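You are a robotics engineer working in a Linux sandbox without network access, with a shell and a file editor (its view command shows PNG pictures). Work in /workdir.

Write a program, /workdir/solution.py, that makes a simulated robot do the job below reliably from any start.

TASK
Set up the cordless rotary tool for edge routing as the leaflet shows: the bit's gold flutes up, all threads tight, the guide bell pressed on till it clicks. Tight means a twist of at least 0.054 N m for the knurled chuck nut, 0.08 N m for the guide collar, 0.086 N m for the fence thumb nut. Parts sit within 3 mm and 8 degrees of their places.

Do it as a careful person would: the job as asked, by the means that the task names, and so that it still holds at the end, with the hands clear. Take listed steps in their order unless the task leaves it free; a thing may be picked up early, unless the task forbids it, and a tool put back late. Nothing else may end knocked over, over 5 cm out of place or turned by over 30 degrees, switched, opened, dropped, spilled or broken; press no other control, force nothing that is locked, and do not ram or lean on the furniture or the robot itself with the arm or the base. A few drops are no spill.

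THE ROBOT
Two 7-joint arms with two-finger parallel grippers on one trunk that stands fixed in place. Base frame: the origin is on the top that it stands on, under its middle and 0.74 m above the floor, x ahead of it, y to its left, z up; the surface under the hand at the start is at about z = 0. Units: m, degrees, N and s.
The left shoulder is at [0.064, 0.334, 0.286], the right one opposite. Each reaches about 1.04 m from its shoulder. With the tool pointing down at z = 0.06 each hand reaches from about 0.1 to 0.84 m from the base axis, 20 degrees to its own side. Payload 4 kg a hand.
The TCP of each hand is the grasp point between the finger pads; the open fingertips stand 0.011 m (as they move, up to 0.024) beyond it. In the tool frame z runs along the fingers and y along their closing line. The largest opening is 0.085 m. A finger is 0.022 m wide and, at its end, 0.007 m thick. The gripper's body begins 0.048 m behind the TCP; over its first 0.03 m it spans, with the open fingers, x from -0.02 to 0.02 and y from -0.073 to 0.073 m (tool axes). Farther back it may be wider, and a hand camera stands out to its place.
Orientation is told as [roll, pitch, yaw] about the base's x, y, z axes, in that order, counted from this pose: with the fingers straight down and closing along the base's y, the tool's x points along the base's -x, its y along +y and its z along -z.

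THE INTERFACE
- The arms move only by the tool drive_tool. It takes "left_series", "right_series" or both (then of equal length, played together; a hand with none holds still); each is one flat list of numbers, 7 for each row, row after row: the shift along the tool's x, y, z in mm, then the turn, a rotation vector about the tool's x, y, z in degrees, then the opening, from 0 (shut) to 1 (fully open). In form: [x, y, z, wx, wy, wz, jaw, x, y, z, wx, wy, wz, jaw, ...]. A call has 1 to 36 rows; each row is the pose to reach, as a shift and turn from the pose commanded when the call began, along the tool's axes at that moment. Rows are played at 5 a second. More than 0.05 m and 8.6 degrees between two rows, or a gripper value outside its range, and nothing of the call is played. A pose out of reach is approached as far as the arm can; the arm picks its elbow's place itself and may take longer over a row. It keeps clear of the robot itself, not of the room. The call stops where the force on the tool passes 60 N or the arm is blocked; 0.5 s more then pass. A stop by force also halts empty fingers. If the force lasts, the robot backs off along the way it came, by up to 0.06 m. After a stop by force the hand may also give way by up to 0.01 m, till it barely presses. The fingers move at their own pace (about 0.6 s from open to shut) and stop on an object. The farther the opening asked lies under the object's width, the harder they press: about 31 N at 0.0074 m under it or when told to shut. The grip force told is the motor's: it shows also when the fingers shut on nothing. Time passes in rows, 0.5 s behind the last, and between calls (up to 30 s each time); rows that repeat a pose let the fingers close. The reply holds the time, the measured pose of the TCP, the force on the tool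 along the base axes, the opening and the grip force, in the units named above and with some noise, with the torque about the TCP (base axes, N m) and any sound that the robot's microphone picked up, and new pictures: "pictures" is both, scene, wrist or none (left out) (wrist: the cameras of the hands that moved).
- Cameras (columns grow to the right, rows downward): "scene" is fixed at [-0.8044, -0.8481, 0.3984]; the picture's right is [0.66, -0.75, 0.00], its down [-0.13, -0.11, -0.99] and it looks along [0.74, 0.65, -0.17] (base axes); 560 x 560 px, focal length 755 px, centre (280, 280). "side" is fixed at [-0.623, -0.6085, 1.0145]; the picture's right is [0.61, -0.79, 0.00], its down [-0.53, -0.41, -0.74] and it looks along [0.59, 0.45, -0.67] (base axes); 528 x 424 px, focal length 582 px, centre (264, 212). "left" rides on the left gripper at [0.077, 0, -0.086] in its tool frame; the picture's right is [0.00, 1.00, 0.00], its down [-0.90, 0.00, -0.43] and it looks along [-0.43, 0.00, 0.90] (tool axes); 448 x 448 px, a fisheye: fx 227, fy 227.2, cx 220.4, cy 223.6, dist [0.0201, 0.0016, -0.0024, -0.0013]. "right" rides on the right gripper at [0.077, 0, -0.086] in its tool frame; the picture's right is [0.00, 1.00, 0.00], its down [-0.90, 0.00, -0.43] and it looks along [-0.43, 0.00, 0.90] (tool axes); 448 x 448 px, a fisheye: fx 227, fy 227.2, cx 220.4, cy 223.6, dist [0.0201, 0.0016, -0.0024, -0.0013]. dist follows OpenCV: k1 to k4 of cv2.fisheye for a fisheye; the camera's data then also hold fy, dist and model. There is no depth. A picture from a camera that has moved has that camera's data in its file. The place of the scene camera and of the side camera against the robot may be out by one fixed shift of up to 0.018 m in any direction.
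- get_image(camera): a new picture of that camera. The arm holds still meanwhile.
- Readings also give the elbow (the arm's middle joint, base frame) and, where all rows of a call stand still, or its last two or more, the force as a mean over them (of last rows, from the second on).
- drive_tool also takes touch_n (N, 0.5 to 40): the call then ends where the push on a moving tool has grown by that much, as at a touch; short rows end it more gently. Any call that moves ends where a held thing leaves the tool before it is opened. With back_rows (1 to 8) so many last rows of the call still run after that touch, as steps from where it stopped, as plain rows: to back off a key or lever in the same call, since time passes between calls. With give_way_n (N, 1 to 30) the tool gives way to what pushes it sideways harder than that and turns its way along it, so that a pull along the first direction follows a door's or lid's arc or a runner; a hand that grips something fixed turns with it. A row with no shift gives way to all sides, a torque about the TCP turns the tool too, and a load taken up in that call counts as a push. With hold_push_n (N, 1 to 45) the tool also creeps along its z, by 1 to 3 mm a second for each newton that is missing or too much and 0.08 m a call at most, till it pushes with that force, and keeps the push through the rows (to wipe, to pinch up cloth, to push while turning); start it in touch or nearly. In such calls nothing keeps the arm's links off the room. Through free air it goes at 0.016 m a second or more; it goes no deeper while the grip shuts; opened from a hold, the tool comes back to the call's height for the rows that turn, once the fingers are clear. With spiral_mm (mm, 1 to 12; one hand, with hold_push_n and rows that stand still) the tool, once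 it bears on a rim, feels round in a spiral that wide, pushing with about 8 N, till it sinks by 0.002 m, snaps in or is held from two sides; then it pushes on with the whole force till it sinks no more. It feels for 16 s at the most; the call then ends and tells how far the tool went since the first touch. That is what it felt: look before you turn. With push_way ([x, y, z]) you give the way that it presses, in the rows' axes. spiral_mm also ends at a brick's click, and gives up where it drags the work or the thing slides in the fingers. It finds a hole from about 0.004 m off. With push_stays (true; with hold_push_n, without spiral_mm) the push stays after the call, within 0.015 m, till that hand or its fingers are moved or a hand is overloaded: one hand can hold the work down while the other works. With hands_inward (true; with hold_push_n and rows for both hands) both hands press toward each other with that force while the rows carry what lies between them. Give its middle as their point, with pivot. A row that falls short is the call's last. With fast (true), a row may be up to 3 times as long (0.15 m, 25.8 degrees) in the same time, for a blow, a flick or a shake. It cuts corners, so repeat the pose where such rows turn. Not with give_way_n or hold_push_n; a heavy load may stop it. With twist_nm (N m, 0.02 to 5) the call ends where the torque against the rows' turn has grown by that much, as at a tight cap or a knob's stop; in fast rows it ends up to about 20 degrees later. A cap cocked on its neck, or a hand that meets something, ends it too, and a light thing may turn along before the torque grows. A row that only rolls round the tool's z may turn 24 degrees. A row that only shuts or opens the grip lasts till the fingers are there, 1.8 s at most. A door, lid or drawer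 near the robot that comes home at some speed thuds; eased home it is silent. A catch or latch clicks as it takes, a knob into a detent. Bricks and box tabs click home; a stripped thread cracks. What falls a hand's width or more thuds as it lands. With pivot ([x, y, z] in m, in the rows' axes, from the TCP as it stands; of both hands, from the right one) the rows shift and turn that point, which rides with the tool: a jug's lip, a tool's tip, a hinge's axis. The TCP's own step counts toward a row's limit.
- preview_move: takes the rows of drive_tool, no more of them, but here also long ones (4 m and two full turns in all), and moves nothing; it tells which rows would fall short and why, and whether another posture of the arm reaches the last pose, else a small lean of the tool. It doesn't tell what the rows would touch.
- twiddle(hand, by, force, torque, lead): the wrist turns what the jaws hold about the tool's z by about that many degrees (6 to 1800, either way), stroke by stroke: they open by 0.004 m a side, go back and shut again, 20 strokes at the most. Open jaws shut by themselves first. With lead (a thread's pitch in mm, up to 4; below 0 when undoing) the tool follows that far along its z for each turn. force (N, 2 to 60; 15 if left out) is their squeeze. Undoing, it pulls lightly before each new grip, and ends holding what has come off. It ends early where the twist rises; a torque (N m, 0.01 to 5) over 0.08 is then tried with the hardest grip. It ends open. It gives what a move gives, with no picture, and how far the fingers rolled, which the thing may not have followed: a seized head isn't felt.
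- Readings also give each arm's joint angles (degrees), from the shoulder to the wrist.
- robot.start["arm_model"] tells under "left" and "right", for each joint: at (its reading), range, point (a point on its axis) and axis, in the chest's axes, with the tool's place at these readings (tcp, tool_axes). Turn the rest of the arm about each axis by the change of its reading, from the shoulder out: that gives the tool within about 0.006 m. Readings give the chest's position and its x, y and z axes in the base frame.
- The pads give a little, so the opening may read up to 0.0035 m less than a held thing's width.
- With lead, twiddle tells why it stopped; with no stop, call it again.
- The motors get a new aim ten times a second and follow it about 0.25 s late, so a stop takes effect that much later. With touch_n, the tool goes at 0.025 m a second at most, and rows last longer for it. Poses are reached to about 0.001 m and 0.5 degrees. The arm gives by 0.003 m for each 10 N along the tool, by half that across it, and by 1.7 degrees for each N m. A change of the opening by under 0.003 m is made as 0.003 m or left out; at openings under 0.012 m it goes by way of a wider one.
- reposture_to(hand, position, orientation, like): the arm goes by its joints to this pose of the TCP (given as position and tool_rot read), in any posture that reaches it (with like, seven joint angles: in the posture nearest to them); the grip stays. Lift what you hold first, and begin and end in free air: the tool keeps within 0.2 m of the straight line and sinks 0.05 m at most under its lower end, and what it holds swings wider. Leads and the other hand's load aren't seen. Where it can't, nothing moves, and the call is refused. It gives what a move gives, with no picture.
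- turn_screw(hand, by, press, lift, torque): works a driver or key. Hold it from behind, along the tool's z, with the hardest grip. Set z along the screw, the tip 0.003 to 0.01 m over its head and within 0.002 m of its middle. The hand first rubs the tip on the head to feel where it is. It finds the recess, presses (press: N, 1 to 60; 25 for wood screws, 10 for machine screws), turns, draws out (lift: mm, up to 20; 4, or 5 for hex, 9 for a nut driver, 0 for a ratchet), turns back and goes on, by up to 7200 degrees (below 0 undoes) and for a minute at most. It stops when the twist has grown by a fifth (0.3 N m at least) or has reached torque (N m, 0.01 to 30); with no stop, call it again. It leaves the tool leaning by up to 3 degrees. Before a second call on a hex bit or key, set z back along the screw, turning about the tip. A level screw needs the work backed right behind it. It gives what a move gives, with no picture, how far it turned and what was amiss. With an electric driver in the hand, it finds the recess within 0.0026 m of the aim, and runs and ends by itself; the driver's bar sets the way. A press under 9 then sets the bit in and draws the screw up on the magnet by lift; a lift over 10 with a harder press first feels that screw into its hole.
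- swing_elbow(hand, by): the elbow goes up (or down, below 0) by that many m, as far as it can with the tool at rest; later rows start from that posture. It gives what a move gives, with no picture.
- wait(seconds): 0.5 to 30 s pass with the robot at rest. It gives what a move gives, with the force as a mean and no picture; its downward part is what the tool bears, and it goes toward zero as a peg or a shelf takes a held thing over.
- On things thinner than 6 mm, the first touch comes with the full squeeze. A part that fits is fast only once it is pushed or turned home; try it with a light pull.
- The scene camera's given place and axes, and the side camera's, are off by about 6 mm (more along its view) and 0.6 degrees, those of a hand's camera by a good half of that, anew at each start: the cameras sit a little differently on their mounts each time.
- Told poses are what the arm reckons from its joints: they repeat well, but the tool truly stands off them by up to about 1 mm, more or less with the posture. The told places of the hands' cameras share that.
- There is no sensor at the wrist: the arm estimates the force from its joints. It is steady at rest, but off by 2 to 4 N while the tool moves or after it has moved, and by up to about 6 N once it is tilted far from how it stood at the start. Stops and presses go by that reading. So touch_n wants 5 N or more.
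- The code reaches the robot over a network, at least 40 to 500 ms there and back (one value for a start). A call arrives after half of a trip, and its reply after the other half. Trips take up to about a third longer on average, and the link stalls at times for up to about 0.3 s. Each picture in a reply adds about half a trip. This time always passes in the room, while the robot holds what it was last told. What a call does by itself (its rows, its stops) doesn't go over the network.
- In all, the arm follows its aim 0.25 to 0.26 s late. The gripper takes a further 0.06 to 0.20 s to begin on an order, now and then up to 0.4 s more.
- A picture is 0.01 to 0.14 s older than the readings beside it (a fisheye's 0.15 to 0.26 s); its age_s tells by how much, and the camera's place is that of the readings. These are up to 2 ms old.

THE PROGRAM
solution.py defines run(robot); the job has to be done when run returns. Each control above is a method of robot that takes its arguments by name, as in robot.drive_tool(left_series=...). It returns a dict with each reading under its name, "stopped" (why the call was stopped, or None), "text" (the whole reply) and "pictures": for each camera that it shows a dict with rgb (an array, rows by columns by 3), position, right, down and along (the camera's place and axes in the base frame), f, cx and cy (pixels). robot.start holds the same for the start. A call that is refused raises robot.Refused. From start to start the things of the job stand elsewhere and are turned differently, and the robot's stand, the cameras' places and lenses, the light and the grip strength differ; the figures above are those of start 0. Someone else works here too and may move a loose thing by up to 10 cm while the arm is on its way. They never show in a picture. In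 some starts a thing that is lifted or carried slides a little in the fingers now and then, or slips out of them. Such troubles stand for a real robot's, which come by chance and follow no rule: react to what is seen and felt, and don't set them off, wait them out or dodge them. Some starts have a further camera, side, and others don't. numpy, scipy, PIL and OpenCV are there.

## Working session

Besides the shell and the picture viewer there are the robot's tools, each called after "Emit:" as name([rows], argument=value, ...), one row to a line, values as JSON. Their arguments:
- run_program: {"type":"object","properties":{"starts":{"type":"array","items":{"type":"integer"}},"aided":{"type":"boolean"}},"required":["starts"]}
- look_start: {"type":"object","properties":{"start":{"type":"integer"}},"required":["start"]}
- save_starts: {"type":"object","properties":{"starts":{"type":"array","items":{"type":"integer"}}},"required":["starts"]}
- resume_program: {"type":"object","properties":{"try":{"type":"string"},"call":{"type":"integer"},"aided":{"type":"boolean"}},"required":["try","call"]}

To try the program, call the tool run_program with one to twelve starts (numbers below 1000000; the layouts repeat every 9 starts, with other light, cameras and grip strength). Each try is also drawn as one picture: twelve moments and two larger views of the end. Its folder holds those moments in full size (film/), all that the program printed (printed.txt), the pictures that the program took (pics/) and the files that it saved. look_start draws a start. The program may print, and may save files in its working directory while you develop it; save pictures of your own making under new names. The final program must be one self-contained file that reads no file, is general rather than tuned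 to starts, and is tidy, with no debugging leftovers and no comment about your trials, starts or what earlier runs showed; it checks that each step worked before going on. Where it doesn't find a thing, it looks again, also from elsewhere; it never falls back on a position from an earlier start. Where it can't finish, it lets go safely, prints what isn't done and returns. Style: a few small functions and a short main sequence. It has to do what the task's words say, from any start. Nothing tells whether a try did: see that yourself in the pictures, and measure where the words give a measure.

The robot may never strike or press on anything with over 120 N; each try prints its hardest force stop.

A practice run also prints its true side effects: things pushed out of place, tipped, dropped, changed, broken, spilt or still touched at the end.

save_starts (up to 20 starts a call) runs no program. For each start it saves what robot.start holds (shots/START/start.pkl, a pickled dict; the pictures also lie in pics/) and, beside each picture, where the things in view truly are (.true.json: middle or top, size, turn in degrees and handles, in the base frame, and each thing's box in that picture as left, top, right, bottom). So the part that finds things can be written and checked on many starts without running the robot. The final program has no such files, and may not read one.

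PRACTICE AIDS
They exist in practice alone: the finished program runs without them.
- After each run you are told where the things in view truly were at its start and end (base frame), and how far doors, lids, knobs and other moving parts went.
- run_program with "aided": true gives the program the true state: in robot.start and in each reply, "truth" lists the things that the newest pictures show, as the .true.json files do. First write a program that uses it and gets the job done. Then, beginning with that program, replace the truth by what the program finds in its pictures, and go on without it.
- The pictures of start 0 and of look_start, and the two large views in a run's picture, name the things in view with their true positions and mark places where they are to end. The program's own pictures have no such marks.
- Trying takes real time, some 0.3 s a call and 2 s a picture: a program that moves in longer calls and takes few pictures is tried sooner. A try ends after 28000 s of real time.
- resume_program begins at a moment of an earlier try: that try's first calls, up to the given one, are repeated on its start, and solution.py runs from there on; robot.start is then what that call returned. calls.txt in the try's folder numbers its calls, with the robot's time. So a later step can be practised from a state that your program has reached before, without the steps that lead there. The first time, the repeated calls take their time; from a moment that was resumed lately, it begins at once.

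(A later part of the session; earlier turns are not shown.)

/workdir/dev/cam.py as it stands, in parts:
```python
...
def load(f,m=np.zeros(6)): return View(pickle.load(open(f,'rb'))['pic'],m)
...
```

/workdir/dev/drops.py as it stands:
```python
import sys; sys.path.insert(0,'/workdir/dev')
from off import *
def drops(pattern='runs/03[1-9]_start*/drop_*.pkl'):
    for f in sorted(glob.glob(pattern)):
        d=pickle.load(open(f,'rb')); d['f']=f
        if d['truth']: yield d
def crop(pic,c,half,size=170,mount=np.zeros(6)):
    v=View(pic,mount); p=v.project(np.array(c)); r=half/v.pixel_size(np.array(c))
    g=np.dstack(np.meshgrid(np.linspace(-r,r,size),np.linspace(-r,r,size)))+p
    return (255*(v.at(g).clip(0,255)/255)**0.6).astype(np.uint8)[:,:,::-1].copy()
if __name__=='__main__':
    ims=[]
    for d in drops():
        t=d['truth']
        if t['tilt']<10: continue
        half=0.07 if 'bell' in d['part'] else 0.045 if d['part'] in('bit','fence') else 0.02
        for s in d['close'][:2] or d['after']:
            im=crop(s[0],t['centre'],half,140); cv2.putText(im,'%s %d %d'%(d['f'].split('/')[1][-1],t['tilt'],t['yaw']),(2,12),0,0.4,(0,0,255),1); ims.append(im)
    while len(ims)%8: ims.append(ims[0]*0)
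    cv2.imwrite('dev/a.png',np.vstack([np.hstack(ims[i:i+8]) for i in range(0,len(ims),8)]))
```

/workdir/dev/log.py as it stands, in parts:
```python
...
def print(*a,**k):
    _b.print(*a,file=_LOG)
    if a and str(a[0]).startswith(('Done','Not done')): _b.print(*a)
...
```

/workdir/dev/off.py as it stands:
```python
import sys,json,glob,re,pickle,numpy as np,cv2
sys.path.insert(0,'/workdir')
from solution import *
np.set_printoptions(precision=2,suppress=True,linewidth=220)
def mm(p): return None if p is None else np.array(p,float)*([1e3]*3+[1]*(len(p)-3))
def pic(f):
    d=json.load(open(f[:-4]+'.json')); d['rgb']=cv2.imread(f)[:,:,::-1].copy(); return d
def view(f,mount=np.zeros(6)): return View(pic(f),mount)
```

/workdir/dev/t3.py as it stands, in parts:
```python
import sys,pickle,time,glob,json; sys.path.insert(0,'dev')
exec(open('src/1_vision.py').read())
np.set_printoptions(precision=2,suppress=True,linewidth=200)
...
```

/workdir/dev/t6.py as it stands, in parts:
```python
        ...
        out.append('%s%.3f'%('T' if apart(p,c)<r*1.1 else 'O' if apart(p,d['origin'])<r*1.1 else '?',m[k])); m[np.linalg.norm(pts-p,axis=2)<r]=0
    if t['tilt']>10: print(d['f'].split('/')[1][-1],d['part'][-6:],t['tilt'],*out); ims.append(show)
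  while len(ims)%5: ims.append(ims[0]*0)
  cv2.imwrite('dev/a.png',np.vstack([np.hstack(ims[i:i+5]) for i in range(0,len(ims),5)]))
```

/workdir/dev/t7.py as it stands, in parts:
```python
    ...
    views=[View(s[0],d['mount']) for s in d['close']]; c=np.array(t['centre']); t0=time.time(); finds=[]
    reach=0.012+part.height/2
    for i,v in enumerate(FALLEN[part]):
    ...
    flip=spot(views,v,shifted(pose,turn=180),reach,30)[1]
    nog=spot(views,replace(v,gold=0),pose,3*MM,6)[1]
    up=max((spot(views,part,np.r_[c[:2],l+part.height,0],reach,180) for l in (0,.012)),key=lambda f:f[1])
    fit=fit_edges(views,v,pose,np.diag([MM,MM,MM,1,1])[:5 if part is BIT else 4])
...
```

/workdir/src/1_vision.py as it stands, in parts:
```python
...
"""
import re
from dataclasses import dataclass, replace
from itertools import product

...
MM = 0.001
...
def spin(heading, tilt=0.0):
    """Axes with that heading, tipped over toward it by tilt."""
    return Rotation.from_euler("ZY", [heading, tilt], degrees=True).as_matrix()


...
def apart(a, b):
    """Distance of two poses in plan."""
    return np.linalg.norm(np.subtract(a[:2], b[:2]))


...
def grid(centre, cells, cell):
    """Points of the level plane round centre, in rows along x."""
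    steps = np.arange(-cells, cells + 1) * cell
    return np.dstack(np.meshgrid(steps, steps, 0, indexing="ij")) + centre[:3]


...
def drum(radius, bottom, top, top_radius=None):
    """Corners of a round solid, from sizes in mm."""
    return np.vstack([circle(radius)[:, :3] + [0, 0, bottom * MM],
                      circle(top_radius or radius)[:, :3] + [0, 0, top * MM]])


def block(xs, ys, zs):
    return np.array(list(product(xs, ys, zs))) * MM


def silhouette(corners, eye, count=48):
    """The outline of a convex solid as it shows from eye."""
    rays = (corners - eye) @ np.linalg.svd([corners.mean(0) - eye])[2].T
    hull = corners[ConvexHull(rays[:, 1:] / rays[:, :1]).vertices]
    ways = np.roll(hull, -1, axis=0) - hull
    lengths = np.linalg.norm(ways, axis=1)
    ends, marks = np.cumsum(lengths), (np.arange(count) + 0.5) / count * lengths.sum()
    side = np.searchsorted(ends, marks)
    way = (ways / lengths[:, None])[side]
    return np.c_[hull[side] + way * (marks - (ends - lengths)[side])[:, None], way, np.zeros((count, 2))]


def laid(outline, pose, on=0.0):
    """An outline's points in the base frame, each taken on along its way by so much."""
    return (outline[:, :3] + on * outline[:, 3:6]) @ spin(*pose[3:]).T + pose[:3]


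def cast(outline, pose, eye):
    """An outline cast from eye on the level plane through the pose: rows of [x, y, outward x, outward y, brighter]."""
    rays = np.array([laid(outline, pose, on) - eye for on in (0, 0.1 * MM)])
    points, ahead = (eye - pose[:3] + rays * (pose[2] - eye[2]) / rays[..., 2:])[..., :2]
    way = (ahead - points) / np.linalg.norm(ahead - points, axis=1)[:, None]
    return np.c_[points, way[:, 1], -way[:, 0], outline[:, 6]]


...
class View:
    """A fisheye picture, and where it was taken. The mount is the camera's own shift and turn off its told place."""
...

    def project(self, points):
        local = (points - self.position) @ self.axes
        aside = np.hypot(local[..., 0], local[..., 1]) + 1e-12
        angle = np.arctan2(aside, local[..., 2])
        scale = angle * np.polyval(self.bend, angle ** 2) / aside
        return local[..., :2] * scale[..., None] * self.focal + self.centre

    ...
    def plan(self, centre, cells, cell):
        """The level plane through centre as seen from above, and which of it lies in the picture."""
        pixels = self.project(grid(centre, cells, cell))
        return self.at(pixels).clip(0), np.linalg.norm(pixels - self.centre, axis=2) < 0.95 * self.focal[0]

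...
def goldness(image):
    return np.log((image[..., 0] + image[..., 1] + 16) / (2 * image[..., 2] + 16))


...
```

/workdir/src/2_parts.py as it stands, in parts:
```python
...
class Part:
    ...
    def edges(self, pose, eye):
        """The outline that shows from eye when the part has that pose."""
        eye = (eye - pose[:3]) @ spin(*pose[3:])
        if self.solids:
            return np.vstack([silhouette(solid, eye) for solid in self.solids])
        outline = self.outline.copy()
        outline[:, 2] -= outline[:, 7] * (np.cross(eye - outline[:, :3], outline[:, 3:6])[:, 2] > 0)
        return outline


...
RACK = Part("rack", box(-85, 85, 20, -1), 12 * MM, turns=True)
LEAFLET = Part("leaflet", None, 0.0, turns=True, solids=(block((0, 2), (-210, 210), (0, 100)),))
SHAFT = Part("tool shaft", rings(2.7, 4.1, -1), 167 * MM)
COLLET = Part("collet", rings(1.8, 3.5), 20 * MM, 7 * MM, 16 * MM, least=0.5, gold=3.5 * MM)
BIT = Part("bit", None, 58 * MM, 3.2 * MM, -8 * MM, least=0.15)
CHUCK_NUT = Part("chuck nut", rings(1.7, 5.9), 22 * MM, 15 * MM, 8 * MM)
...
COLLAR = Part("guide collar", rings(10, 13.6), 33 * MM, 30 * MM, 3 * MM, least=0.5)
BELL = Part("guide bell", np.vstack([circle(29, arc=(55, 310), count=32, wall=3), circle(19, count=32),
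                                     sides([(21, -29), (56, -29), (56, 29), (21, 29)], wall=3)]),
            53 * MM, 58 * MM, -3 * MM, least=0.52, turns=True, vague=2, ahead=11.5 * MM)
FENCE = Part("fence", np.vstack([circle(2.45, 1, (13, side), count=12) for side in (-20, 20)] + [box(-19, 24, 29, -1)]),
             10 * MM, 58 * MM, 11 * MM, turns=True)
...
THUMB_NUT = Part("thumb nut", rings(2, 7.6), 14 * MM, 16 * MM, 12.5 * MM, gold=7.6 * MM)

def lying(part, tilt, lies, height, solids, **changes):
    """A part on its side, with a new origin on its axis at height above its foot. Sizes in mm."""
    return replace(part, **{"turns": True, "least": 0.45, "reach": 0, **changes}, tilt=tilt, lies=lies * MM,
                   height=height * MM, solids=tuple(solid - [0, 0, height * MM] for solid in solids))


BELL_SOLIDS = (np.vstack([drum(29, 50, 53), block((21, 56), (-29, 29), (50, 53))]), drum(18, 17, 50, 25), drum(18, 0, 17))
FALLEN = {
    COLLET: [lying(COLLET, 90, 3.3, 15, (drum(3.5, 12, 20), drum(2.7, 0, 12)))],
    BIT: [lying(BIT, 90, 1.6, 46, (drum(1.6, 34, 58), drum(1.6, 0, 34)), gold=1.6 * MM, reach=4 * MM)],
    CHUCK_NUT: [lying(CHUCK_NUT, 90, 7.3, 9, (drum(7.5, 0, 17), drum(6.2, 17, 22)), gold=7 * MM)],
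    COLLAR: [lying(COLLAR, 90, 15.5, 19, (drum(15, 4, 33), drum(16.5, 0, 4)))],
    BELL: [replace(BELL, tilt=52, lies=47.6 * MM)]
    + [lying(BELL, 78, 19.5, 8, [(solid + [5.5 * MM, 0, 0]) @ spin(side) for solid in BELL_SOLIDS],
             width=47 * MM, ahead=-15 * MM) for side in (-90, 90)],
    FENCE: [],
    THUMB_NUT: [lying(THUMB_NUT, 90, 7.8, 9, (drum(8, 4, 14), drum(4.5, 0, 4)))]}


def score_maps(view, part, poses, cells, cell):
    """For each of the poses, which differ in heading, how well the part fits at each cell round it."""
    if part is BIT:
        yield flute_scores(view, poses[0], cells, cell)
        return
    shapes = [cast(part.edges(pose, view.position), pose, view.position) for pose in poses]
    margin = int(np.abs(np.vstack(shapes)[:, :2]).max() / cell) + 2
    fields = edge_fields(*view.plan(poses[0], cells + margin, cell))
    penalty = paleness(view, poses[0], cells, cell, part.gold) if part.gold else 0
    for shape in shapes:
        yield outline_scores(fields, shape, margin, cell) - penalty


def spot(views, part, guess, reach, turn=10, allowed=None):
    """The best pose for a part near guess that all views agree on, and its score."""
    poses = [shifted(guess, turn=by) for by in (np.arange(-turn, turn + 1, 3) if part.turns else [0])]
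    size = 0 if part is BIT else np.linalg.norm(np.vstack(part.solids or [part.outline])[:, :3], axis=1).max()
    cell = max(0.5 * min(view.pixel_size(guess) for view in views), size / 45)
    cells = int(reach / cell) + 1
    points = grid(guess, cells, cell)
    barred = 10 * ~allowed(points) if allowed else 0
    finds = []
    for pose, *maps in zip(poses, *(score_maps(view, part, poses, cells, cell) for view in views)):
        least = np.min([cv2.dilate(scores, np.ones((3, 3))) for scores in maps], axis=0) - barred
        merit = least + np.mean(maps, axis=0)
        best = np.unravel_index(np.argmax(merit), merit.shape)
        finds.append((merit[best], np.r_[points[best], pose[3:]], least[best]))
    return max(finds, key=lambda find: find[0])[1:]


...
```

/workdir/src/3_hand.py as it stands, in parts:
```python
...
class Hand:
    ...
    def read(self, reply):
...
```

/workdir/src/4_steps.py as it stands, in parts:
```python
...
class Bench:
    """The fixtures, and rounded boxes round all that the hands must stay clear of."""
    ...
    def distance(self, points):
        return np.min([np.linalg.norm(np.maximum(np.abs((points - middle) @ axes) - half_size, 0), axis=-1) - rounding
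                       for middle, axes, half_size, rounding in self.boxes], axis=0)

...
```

```bash
cd /workdir && python3 - <<'E'
p='src/1_vision.py'; s=open(p).read()
a=s.index('def silhouette('); b=s.index('def laid(')
s=s[:a]+'''def silhouette(corners, brighter, eye, count=48):
    """The outline of a convex solid as it shows from eye."""
    rays = (corners - eye) @ Rotation.align_vectors(eye - corners.mean(0), [0, 0, 1])[0].as_matrix()
    hull = corners[ConvexHull(rays[:, :2] / rays[:, 2:]).vertices]
    ways = np.roll(hull, -1, axis=0) - hull
    lengths = np.linalg.norm(ways, axis=1)
    ends, marks = np.cumsum(lengths), (np.arange(count) + 0.5) / count * lengths.sum()
    side = np.searchsorted(ends, marks)
    way = (ways / lengths[:, None])[side]
    return np.c_[hull[side] + way * (marks - (ends - lengths)[side])[:, None], way, np.tile([brighter, 0], (count, 1))]


'''+s[b:]
s=s.replace('''    def project(self, points):''','''    def golden(self):
        """The same view, bright where it is golden."""
        view = copy(self)
        view.rgb = np.dstack([(60 + 150 * goldness(self.rgb)).clip(0)] * 3)
        return view

    def project(self, points):''')
s=s.replace("import re\n","import re\nfrom copy import copy\n")
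open(p,'w').write(s)
p='src/2_parts.py'; s=open(p).read()
s=s.replace("silhouette(solid, eye) for solid","silhouette(*solid, eye) for solid")
s=s.replace("solids=(block((0, 2), (-210, 210), (0, 100)),))","solids=[(block((0, 2), (-210, 210), (0, 100)), 0)])")
s=s.replace("np.vstack(part.solids or [part.outline])[:, :3]","part.edges(guess, views[0].position)[:, :3]")
a=s.index('def lying('); b=s.index('def score_maps(')
s=s[:a]+'''def lying(part, tilt, lies, height, solids, **changes):
    """A part on its side, with a new origin on its axis at height above its foot. Sizes in mm."""
    return replace(part, **{"turns": True, "least": 0.45, "reach": 0, "gold": 0, **changes}, tilt=tilt, lies=lies * MM,
                   height=height * MM, solids=[(corners - [0, 0, height * MM], brighter) for corners, brighter in solids])


BELL_SOLIDS = (np.vstack([drum(29, 50, 53), block((21, 56), (-29, 29), (50, 53))]), drum(18, 17, 50, 25), drum(18, 0, 17))
FALLEN = {
    COLLET: [lying(COLLET, 90, 3.3, 15, [(drum(3.5, 12, 20), -1), (drum(2.7, 0, 12), -1)])],
    BIT: [lying(BIT, 90, 1.6, 46, [(drum(1.6, 34, 58), -1), (drum(1.6, 0, 34), 1)], reach=4 * MM)],
    CHUCK_NUT: [lying(CHUCK_NUT, 90, 7.3, 9, [(drum(7.5, 0, 17), -1), (drum(6.2, 17, 22), 1)])],
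    COLLAR: [lying(COLLAR, 90, 15.5, 19, [(drum(15, 4, 33), 1), (drum(16.5, 0, 4), 1)])],
    BELL: [replace(BELL, tilt=52, lies=47.6 * MM)]
    + [lying(BELL, 78, 19.5, 8, [((solid + [5.5 * MM, 0, 0]) @ spin(side), 1) for solid in BELL_SOLIDS],
             width=47 * MM, ahead=-15 * MM) for side in (-90, 90)],
    FENCE: [],
    THUMB_NUT: [lying(THUMB_NUT, 90, 7.8, 9, [(drum(8, 4, 14), -1), (drum(4.5, 0, 4), -1)])]}


'''+s[b:]
open(p,'w').write(s)
E
dev/build.sh; python3 - <<'E'
s=open('/workdir/dev/t7.py').read()
s=s.replace("    reach=0.012","    raw=views; views=[v.golden() for v in raw] if part not in(COLLAR,BELL) else raw\n    reach=0.012").replace("spot(views,part,","spot(raw,part,").replace("    nog=spot(views,replace(v,gold=0),pose,3*MM,6)[1]\n","    nog=views[0].position[2]\n").replace("no gold","cam z")
s=s.replace("    mid=fit","""    if t['tilt']>10:
        for w in views:
            n=90; half=0.035 if part is BIT else 0.016; ctr=np.r_[c[:2],fit[2]]; im=w.plan(ctr,n,half/n)[0].clip(0,255).astype(np.uint8)
            for q in cast(v.edges(fit,w.position),fit,w.position):
                r,cc=np.rint((q[:2]+fit[:2]-c[:2])/half*n+n).astype(int).clip(0,2*n); im[r,cc]=(0,0,255)
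            cv2.imwrite('/tmp/f_%s_%s_%d.png'%(d['part'][-6:].replace(' ',''),d['f'].split('/')[1][-1],w is views[0]),im)
    mid=fit""")
open('/workdir/dev/t7.py','w').write(s)
E
rm -f /tmp/f_*; (python3 dev/t7.py collet bit collar > /tmp/o1 &  python3 dev/t7.py nut  bell > /tmp/o2; wait); cat /tmp/o1 /tmp/o2 | sort -k2,2 -k4,4n; python3 dev/view.py dev/a.png 6 1 None 0 $(ls /tmp/f_*png | grep -v -e bit_[368] )
```

```text
8 bit tilt 82 yaw -152.0 | fallen 0.79 (cam z 0.33 flip 0.46) v0 z 2 h -54 fit [-0.2 -0.5  0.5] [-54.  80.] | upright 0.02 off 5 4s
2 bit tilt 90 yaw 16.0 | fallen 0.85 (cam z 0.29 flip 0.53) v0 z 8 h 108 fit [-0.6 -0.2 -0.8] [107.  96.] | upright 0.10 off 21 4s
3 bit tilt 90 yaw 54.0 | fallen 0.86 (cam z 0.28 flip 0.45) v0 z 2 h -36 fit [0.1 0.1 0.9] [-34.  93.] | upright 0.19 off 52 4s
5 bit tilt 90 yaw -124.0 | fallen 0.78 (cam z 0.34 flip 0.38) v0 z 14 h -36 fit [-0.2 -1.5  4.9] [-37.  91.] | upright 0.16 off 32 3s
6 bit tilt 90 yaw 64.0 | fallen 0.85 (cam z 0.28 flip 0.42) v0 z 8 h -27 fit [ 0.9  0.6 -1.7] [-25.  90.] | upright 0.14 off 30 4s
1 bit tilt 101 yaw -113.0 | fallen 0.62 (cam z 0.34 flip 0.33) v0 z 14 h -15 fit [-0.4  2.1  9.6] [-18.  77.] | upright 0.07 off 34 4s
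4 bit tilt 101 yaw -103.0 | fallen 0.61 (cam z 0.34 flip 0.34) v0 z 14 h -15 fit [-0.6  0.3  9.2] [-15.  81.] | upright 0.09 off 40 4s
0 bit tilt 102 yaw -103.0 | fallen 0.67 (cam z 0.33 flip 0.38) v0 z 2 h -24 fit [1.5 0.2 0.3] [-21. 105.] | upright 0.11 off 43 4s
0 ck nut tilt 90 yaw 0.0 | fallen 0.67 (cam z 0.19 flip 0.55) v0 z 7 h 87 fit [1.4 0.2 0.6] [89. 90.] | upright 0.41 off 7 4s
2 ck nut tilt 0 yaw -111.0 | fallen 0.41 (cam z 0.20 flip 0.38) v0 z 7 h 27 fit [  3.3   3.3 -20.6] [31. 90.] | upright 0.98 off 1 4s
3 ck nut tilt 0 yaw -98.0 | fallen 0.43 (cam z 0.19 flip 0.36) v0 z 7 h -33 fit [  4.6  -3.7 -22.2] [-26.  90.] | upright 0.98 off 1 4s
5 ck nut tilt 90 yaw -156.0 | fallen 0.59 (cam z 0.20 flip 0.45) v0 z 19 h 114 fit [0.9 0.9 1.2] [116.  90.] | upright 0.57 off 26 4s
6 ck nut tilt 90 yaw -47.0 | fallen 0.59 (cam z 0.19 flip 0.37) v0 z 19 h -138 fit [-0.1 -0.4 -0.9] [-138.   90.] | upright 0.35 off 24 4s
0 collar tilt 0 yaw -66.0 | fallen 0.50 (cam z 0.19 flip 0.45) v0 z 16 h -180 fit [-8.   1.  -4.2] [-180.   90.] | upright 0.89 off 1 5s
1 collar tilt 0 yaw -119.0 | fallen 0.47 (cam z 0.20 flip 0.44) v0 z 22 h -177 fit [-10.4   0.7   6.3] [-176.   90.] | upright 0.87 off 2 4s
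0 collet tilt 0 yaw -90.0 | fallen 0.42 (cam z 0.19 flip 0.42) v0 z 3 h 93 fit [-18.   -1.3 -17.3] [94. 90.] | upright 0.69 off 1 4s
1 collet tilt 0 yaw -90.0 | fallen 0.44 (cam z 0.20 flip 0.42) v0 z 9 h -96 fit [-13.4  19.6 -19.9] [-94.  90.] | upright 0.71 off 2 4s
3 collet tilt 0 yaw -90.0 | fallen 0.39 (cam z 0.19 flip 0.40) v0 z 15 h -96 fit [-18.7  21.2 -10.6] [-94.  90.] | upright 0.77 off 1 4s
8 collet tilt 90 yaw -93.0 | fallen 0.86 (cam z 0.19 flip 0.62) v0 z 15 h -3 fit [-0.1  0.2  0.6] [-3. 90.] | upright 0.22 off 3 4s
1 mb nut tilt 0 yaw -123.0 | fallen 0.64 (cam z 0.19 flip 0.62) v0 z 8 h -123 fit [ 0.7 -0.2  5.7] [-114.   90.] | upright 0.87 off 1 3s
2 mb nut tilt 0 yaw -82.0 | fallen 0.60 (cam z 0.20 flip 0.56) v0 z 8 h 84 fit [-0.4 -1.7 -0. ] [83. 90.] | upright 0.93 off 0 3s
3 mb nut tilt 90 yaw 9.0 | fallen 0.66 (cam z 0.33 flip 0.58) v0 z 8 h 15 fit [-1.8 -1.2  7.1] [14. 90.] | upright 0.45 off 3 2s
8 mb nut tilt 0 yaw -114.0 | fallen 0.67 (cam z 0.20 flip 0.65) v0 z 8 h -90 fit [-0.1 -0.   4.6] [-89.  90.] | upright 0.92 off 0 3s
```

View /workdir/dev/a.png

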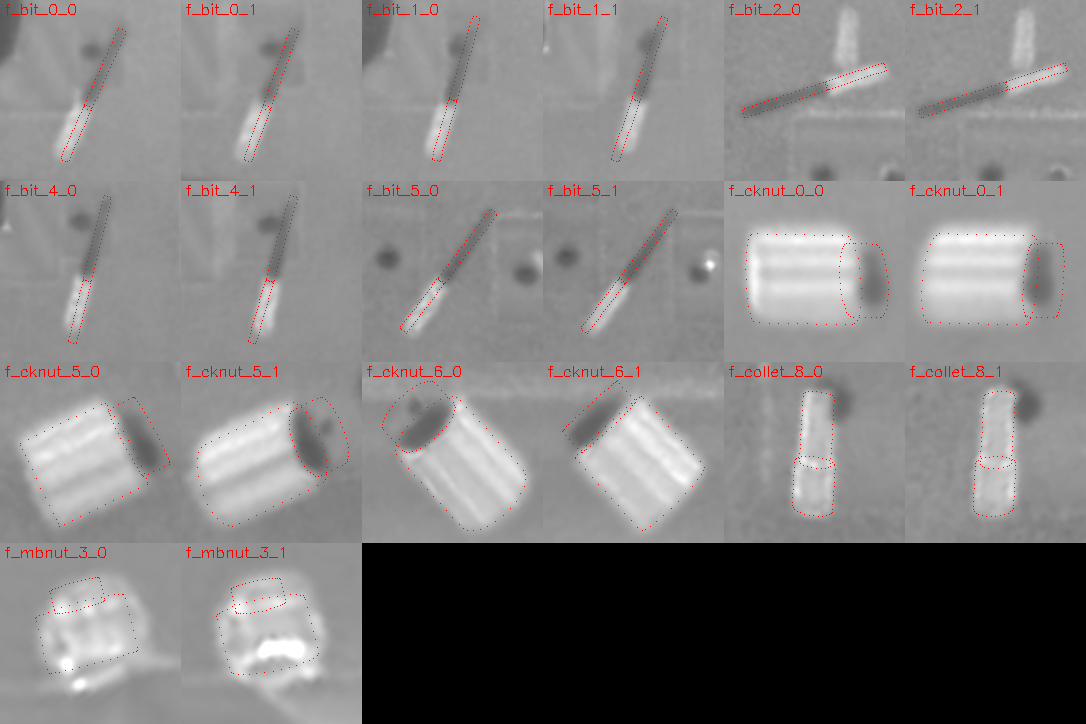

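```bash
cd /workdir && cat > dev/t8.py <<'E'
import sys; sys.path.insert(0,'/workdir/dev')
from drops import *
import time
P={p.name:p for p in FALLEN}
def blobs(views,part,bench,count=6):
    cell,cells=MM,260
    centre=np.r_[np.mean([v.position for v in views],0)[:2],FALLEN[part][-1].lies+0.003]
    maps=[]
    for v in views:
        im,seen=v.plan(centre,cells,cell); tone=np.log(im.mean(2)+8)*(-1 if part in(COLLAR,BELL) else 1)
        s=0.3*part.width/cell+1
        maps.append((cv2.GaussianBlur(tone,(0,0),s)-cv2.GaussianBlur(tone,(0,0),3*s))*seen)
    pts=grid(centre,cells,cell); m=np.min(maps,0)*(bench.distance(pts)>3*MM)
    for i in range(count):
        k=np.unravel_index(m.argmax(),m.shape); yield pts[k],m[k]; m[np.linalg.norm(pts-pts[k],axis=2)<0.012+part.width/2]=0
def recs():
    for d in drops():
        if d['truth']['tilt']>10 and d['part']!='fence':
            b=Bench.__new__(Bench); b.__dict__.update(d['bench'])
            yield d['f'].split('/')[1][-1],P[d['part']],d['truth']['tilt'],np.array(d['truth']['centre']),[View(s[0],d['mount']) for s in d['after']],b
    for run,c,t in (('028_start37',(179,-247,26),52),('028_start24',(208,-252,26),78),('031_start0',(155,-207,26),52),('031_start3',(117,-203,26),52),('031_start5',(223,-160,26),78)):
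        pics={f:json.load(open(f[:-4]+'.json')) for f in sorted(glob.glob('runs/%s/pics/*_left.png'%run),key=lambda f:-int(f.split('/')[-1].split('_')[0]))}
        fs=[next(f for f in pics if np.linalg.norm(np.subtract(pics[f]['position'],(x,-.207,.376)))<0.004) for x in(.09,.2)]
        yield run[-2:],BELL,t,np.array(c)/1e3,[view(f) for f in fs],b
for n,(name,part,tilt,c,views,bench) in enumerate(recs()):
    if n%2!=int(sys.argv[1]): continue
    t0=time.time()
    if part not in(COLLAR,BELL): views=[v.golden() for v in views]
    out=[]
    for p,val in blobs(views,part,bench):
        sc,i,pose=max(((*spot(views,v,np.r_[p[:2],v.lies+0.003*(part is not BELL),0,v.tilt],0.008+part.width/2,180)[::-1],i) for i,v in enumerate(FALLEN[part])),key=lambda f:f[0])[::1][0:3]
        i,pose=pose,i
        mid=pose[:3]+spin(*pose[3:])@[0,0,part.height/2-FALLEN[part][i].height]
        out.append('%s(%.2f %.2f v%d)'%('T' if apart(mid,c)<0.006+part.width/3 else '-',val,sc,i))
    print(name,part.name[-6:],tilt,*out,'%.0fs'%(time.time()-t0),flush=True)
E
(python3 dev/t8.py 0 > /tmp/o1 &  python3 dev/t8.py 1 > /tmp/o2; wait); cat /tmp/o1 /tmp/o2 | sort -k2,2
```

```text
0 bit 102 -(0.26 0.26 v0) T(0.20 0.55 v0) -(0.20 0.20 v0) -(0.17 0.28 v0) -(0.14 0.27 v0) -(0.12 0.35 v0) 5s
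1 bit 101 -(0.26 0.30 v0) T(0.20 0.59 v0) -(0.15 0.28 v0) -(0.14 0.27 v0) T(0.13 0.58 v0) -(0.10 0.28 v0) 5s
2 bit 90 T(0.17 0.78 v0) -(0.17 0.27 v0) T(0.16 0.33 v0) -(0.15 0.28 v0) -(0.12 0.32 v0) -(0.12 0.32 v0) 5s
3 bit 90 T(0.22 0.70 v0) -(0.18 0.44 v0) -(0.18 0.37 v0) -(0.18 0.28 v0) -(0.16 0.18 v0) -(0.14 0.54 v0) 5s
4 bit 101 -(0.29 0.29 v0) T(0.25 0.57 v0) -(0.18 0.22 v0) T(0.17 0.56 v0) -(0.17 0.48 v0) -(0.16 0.21 v0) 5s
5 bit 90 -(0.30 0.32 v0) -(0.28 0.19 v0) T(0.26 0.62 v0) -(0.23 0.31 v0) -(0.19 0.29 v0) T(0.17 0.62 v0) 5s
6 bit 90 T(0.23 0.72 v0) T(0.20 0.72 v0) -(0.19 0.34 v0) -(0.17 0.25 v0) -(0.14 0.33 v0) -(0.14 0.37 v0) 5s
8 bit 82 T(0.24 0.70 v0) -(0.21 0.39 v0) -(0.19 0.26 v0) -(0.16 0.54 v0) -(0.16 0.22 v0) -(0.15 0.36 v0) 5s
0 ck nut 90 T(0.30 0.81 v0) -(0.28 0.57 v0) -(0.20 0.41 v0) -(0.19 0.48 v0) -(0.14 0.45 v0) -(0.13 0.37 v0) 3s
4 ck nut 90 T(0.34 0.78 v0) -(0.26 0.32 v0) -(0.20 0.42 v0) -(0.20 0.35 v0) -(0.19 0.42 v0) -(0.15 0.33 v0) 4s
5 ck nut 90 T(0.33 0.72 v0) -(0.32 0.59 v0) -(0.27 0.48 v0) -(0.20 0.45 v0) -(0.19 0.42 v0) -(0.19 0.34 v0) 4s
6 ck nut 90 T(0.32 0.82 v0) -(0.20 0.44 v0) -(0.20 0.44 v0) -(0.16 0.38 v0) -(0.16 0.34 v0) -(0.15 0.39 v0) 4s
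2 collet 90 -(0.21 0.45 v0) T(0.19 0.65 v0) -(0.16 0.36 v0) -(0.14 0.50 v0) -(0.13 0.40 v0) -(0.12 0.44 v0) 4s
8 collet 90 T(0.24 0.69 v0) -(0.21 0.43 v0) -(0.16 0.37 v0) -(0.15 0.43 v0) -(0.14 0.49 v0) -(0.12 0.46 v0) 4s
1 e bell 165 T(0.51 0.49 v2) T(0.30 0.46 v2) -(0.30 0.36 v0) -(0.25 0.40 v1) -(0.24 0.68 v0) T(0.21 0.50 v2) 22s
2 e bell 78 T(0.58 0.58 v2) -(0.30 0.49 v1) -(0.23 0.53 v1) T(0.22 0.57 v2) -(0.22 0.72 v0) -(0.21 0.47 v0) 20s
24 e bell 78 T(0.51 0.68 v1) -(0.30 0.35 v2) -(0.28 0.36 v2) T(0.27 0.48 v1) -(0.22 0.22 v1) -(0.21 0.68 v0) 22s
37 e bell 52 T(0.64 0.61 v0) -(0.49 0.47 v0) T(0.32 0.39 v2) -(0.28 0.44 v1) -(0.27 0.40 v1) -(0.27 0.24 v0) 22s
8 e bell 78 -(0.27 0.40 v0) -(0.27 0.37 v1) -(0.24 0.17 v0) -(0.23 0.21 v1) -(0.21 0.70 v0) -(0.17 0.32 v0) 22s
t0 e bell 52 T(0.61 0.62 v0) -(0.59 0.40 v1) -(0.36 0.36 v1) -(0.28 0.40 v2) T(0.27 0.47 v0) -(0.23 0.74 v0) 21s
t3 e bell 52 T(0.63 0.72 v0) T(0.35 0.57 v0) -(0.28 0.38 v2) -(0.27 0.22 v1) -(0.26 0.44 v0) -(0.23 0.21 v1) 21s
t5 e bell 78 T(0.51 0.52 v2) -(0.27 0.40 v1) -(0.24 0.22 v1) T(0.23 0.52 v2) -(0.21 0.41 v2) T(0.20 0.43 v1) 22s
3 mb nut 90 -(0.31 0.54 v0) -(0.31 0.56 v0) T(0.31 0.66 v0) -(0.31 0.44 v0) -(0.28 0.50 v0) -(0.27 0.60 v0) 4s
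```

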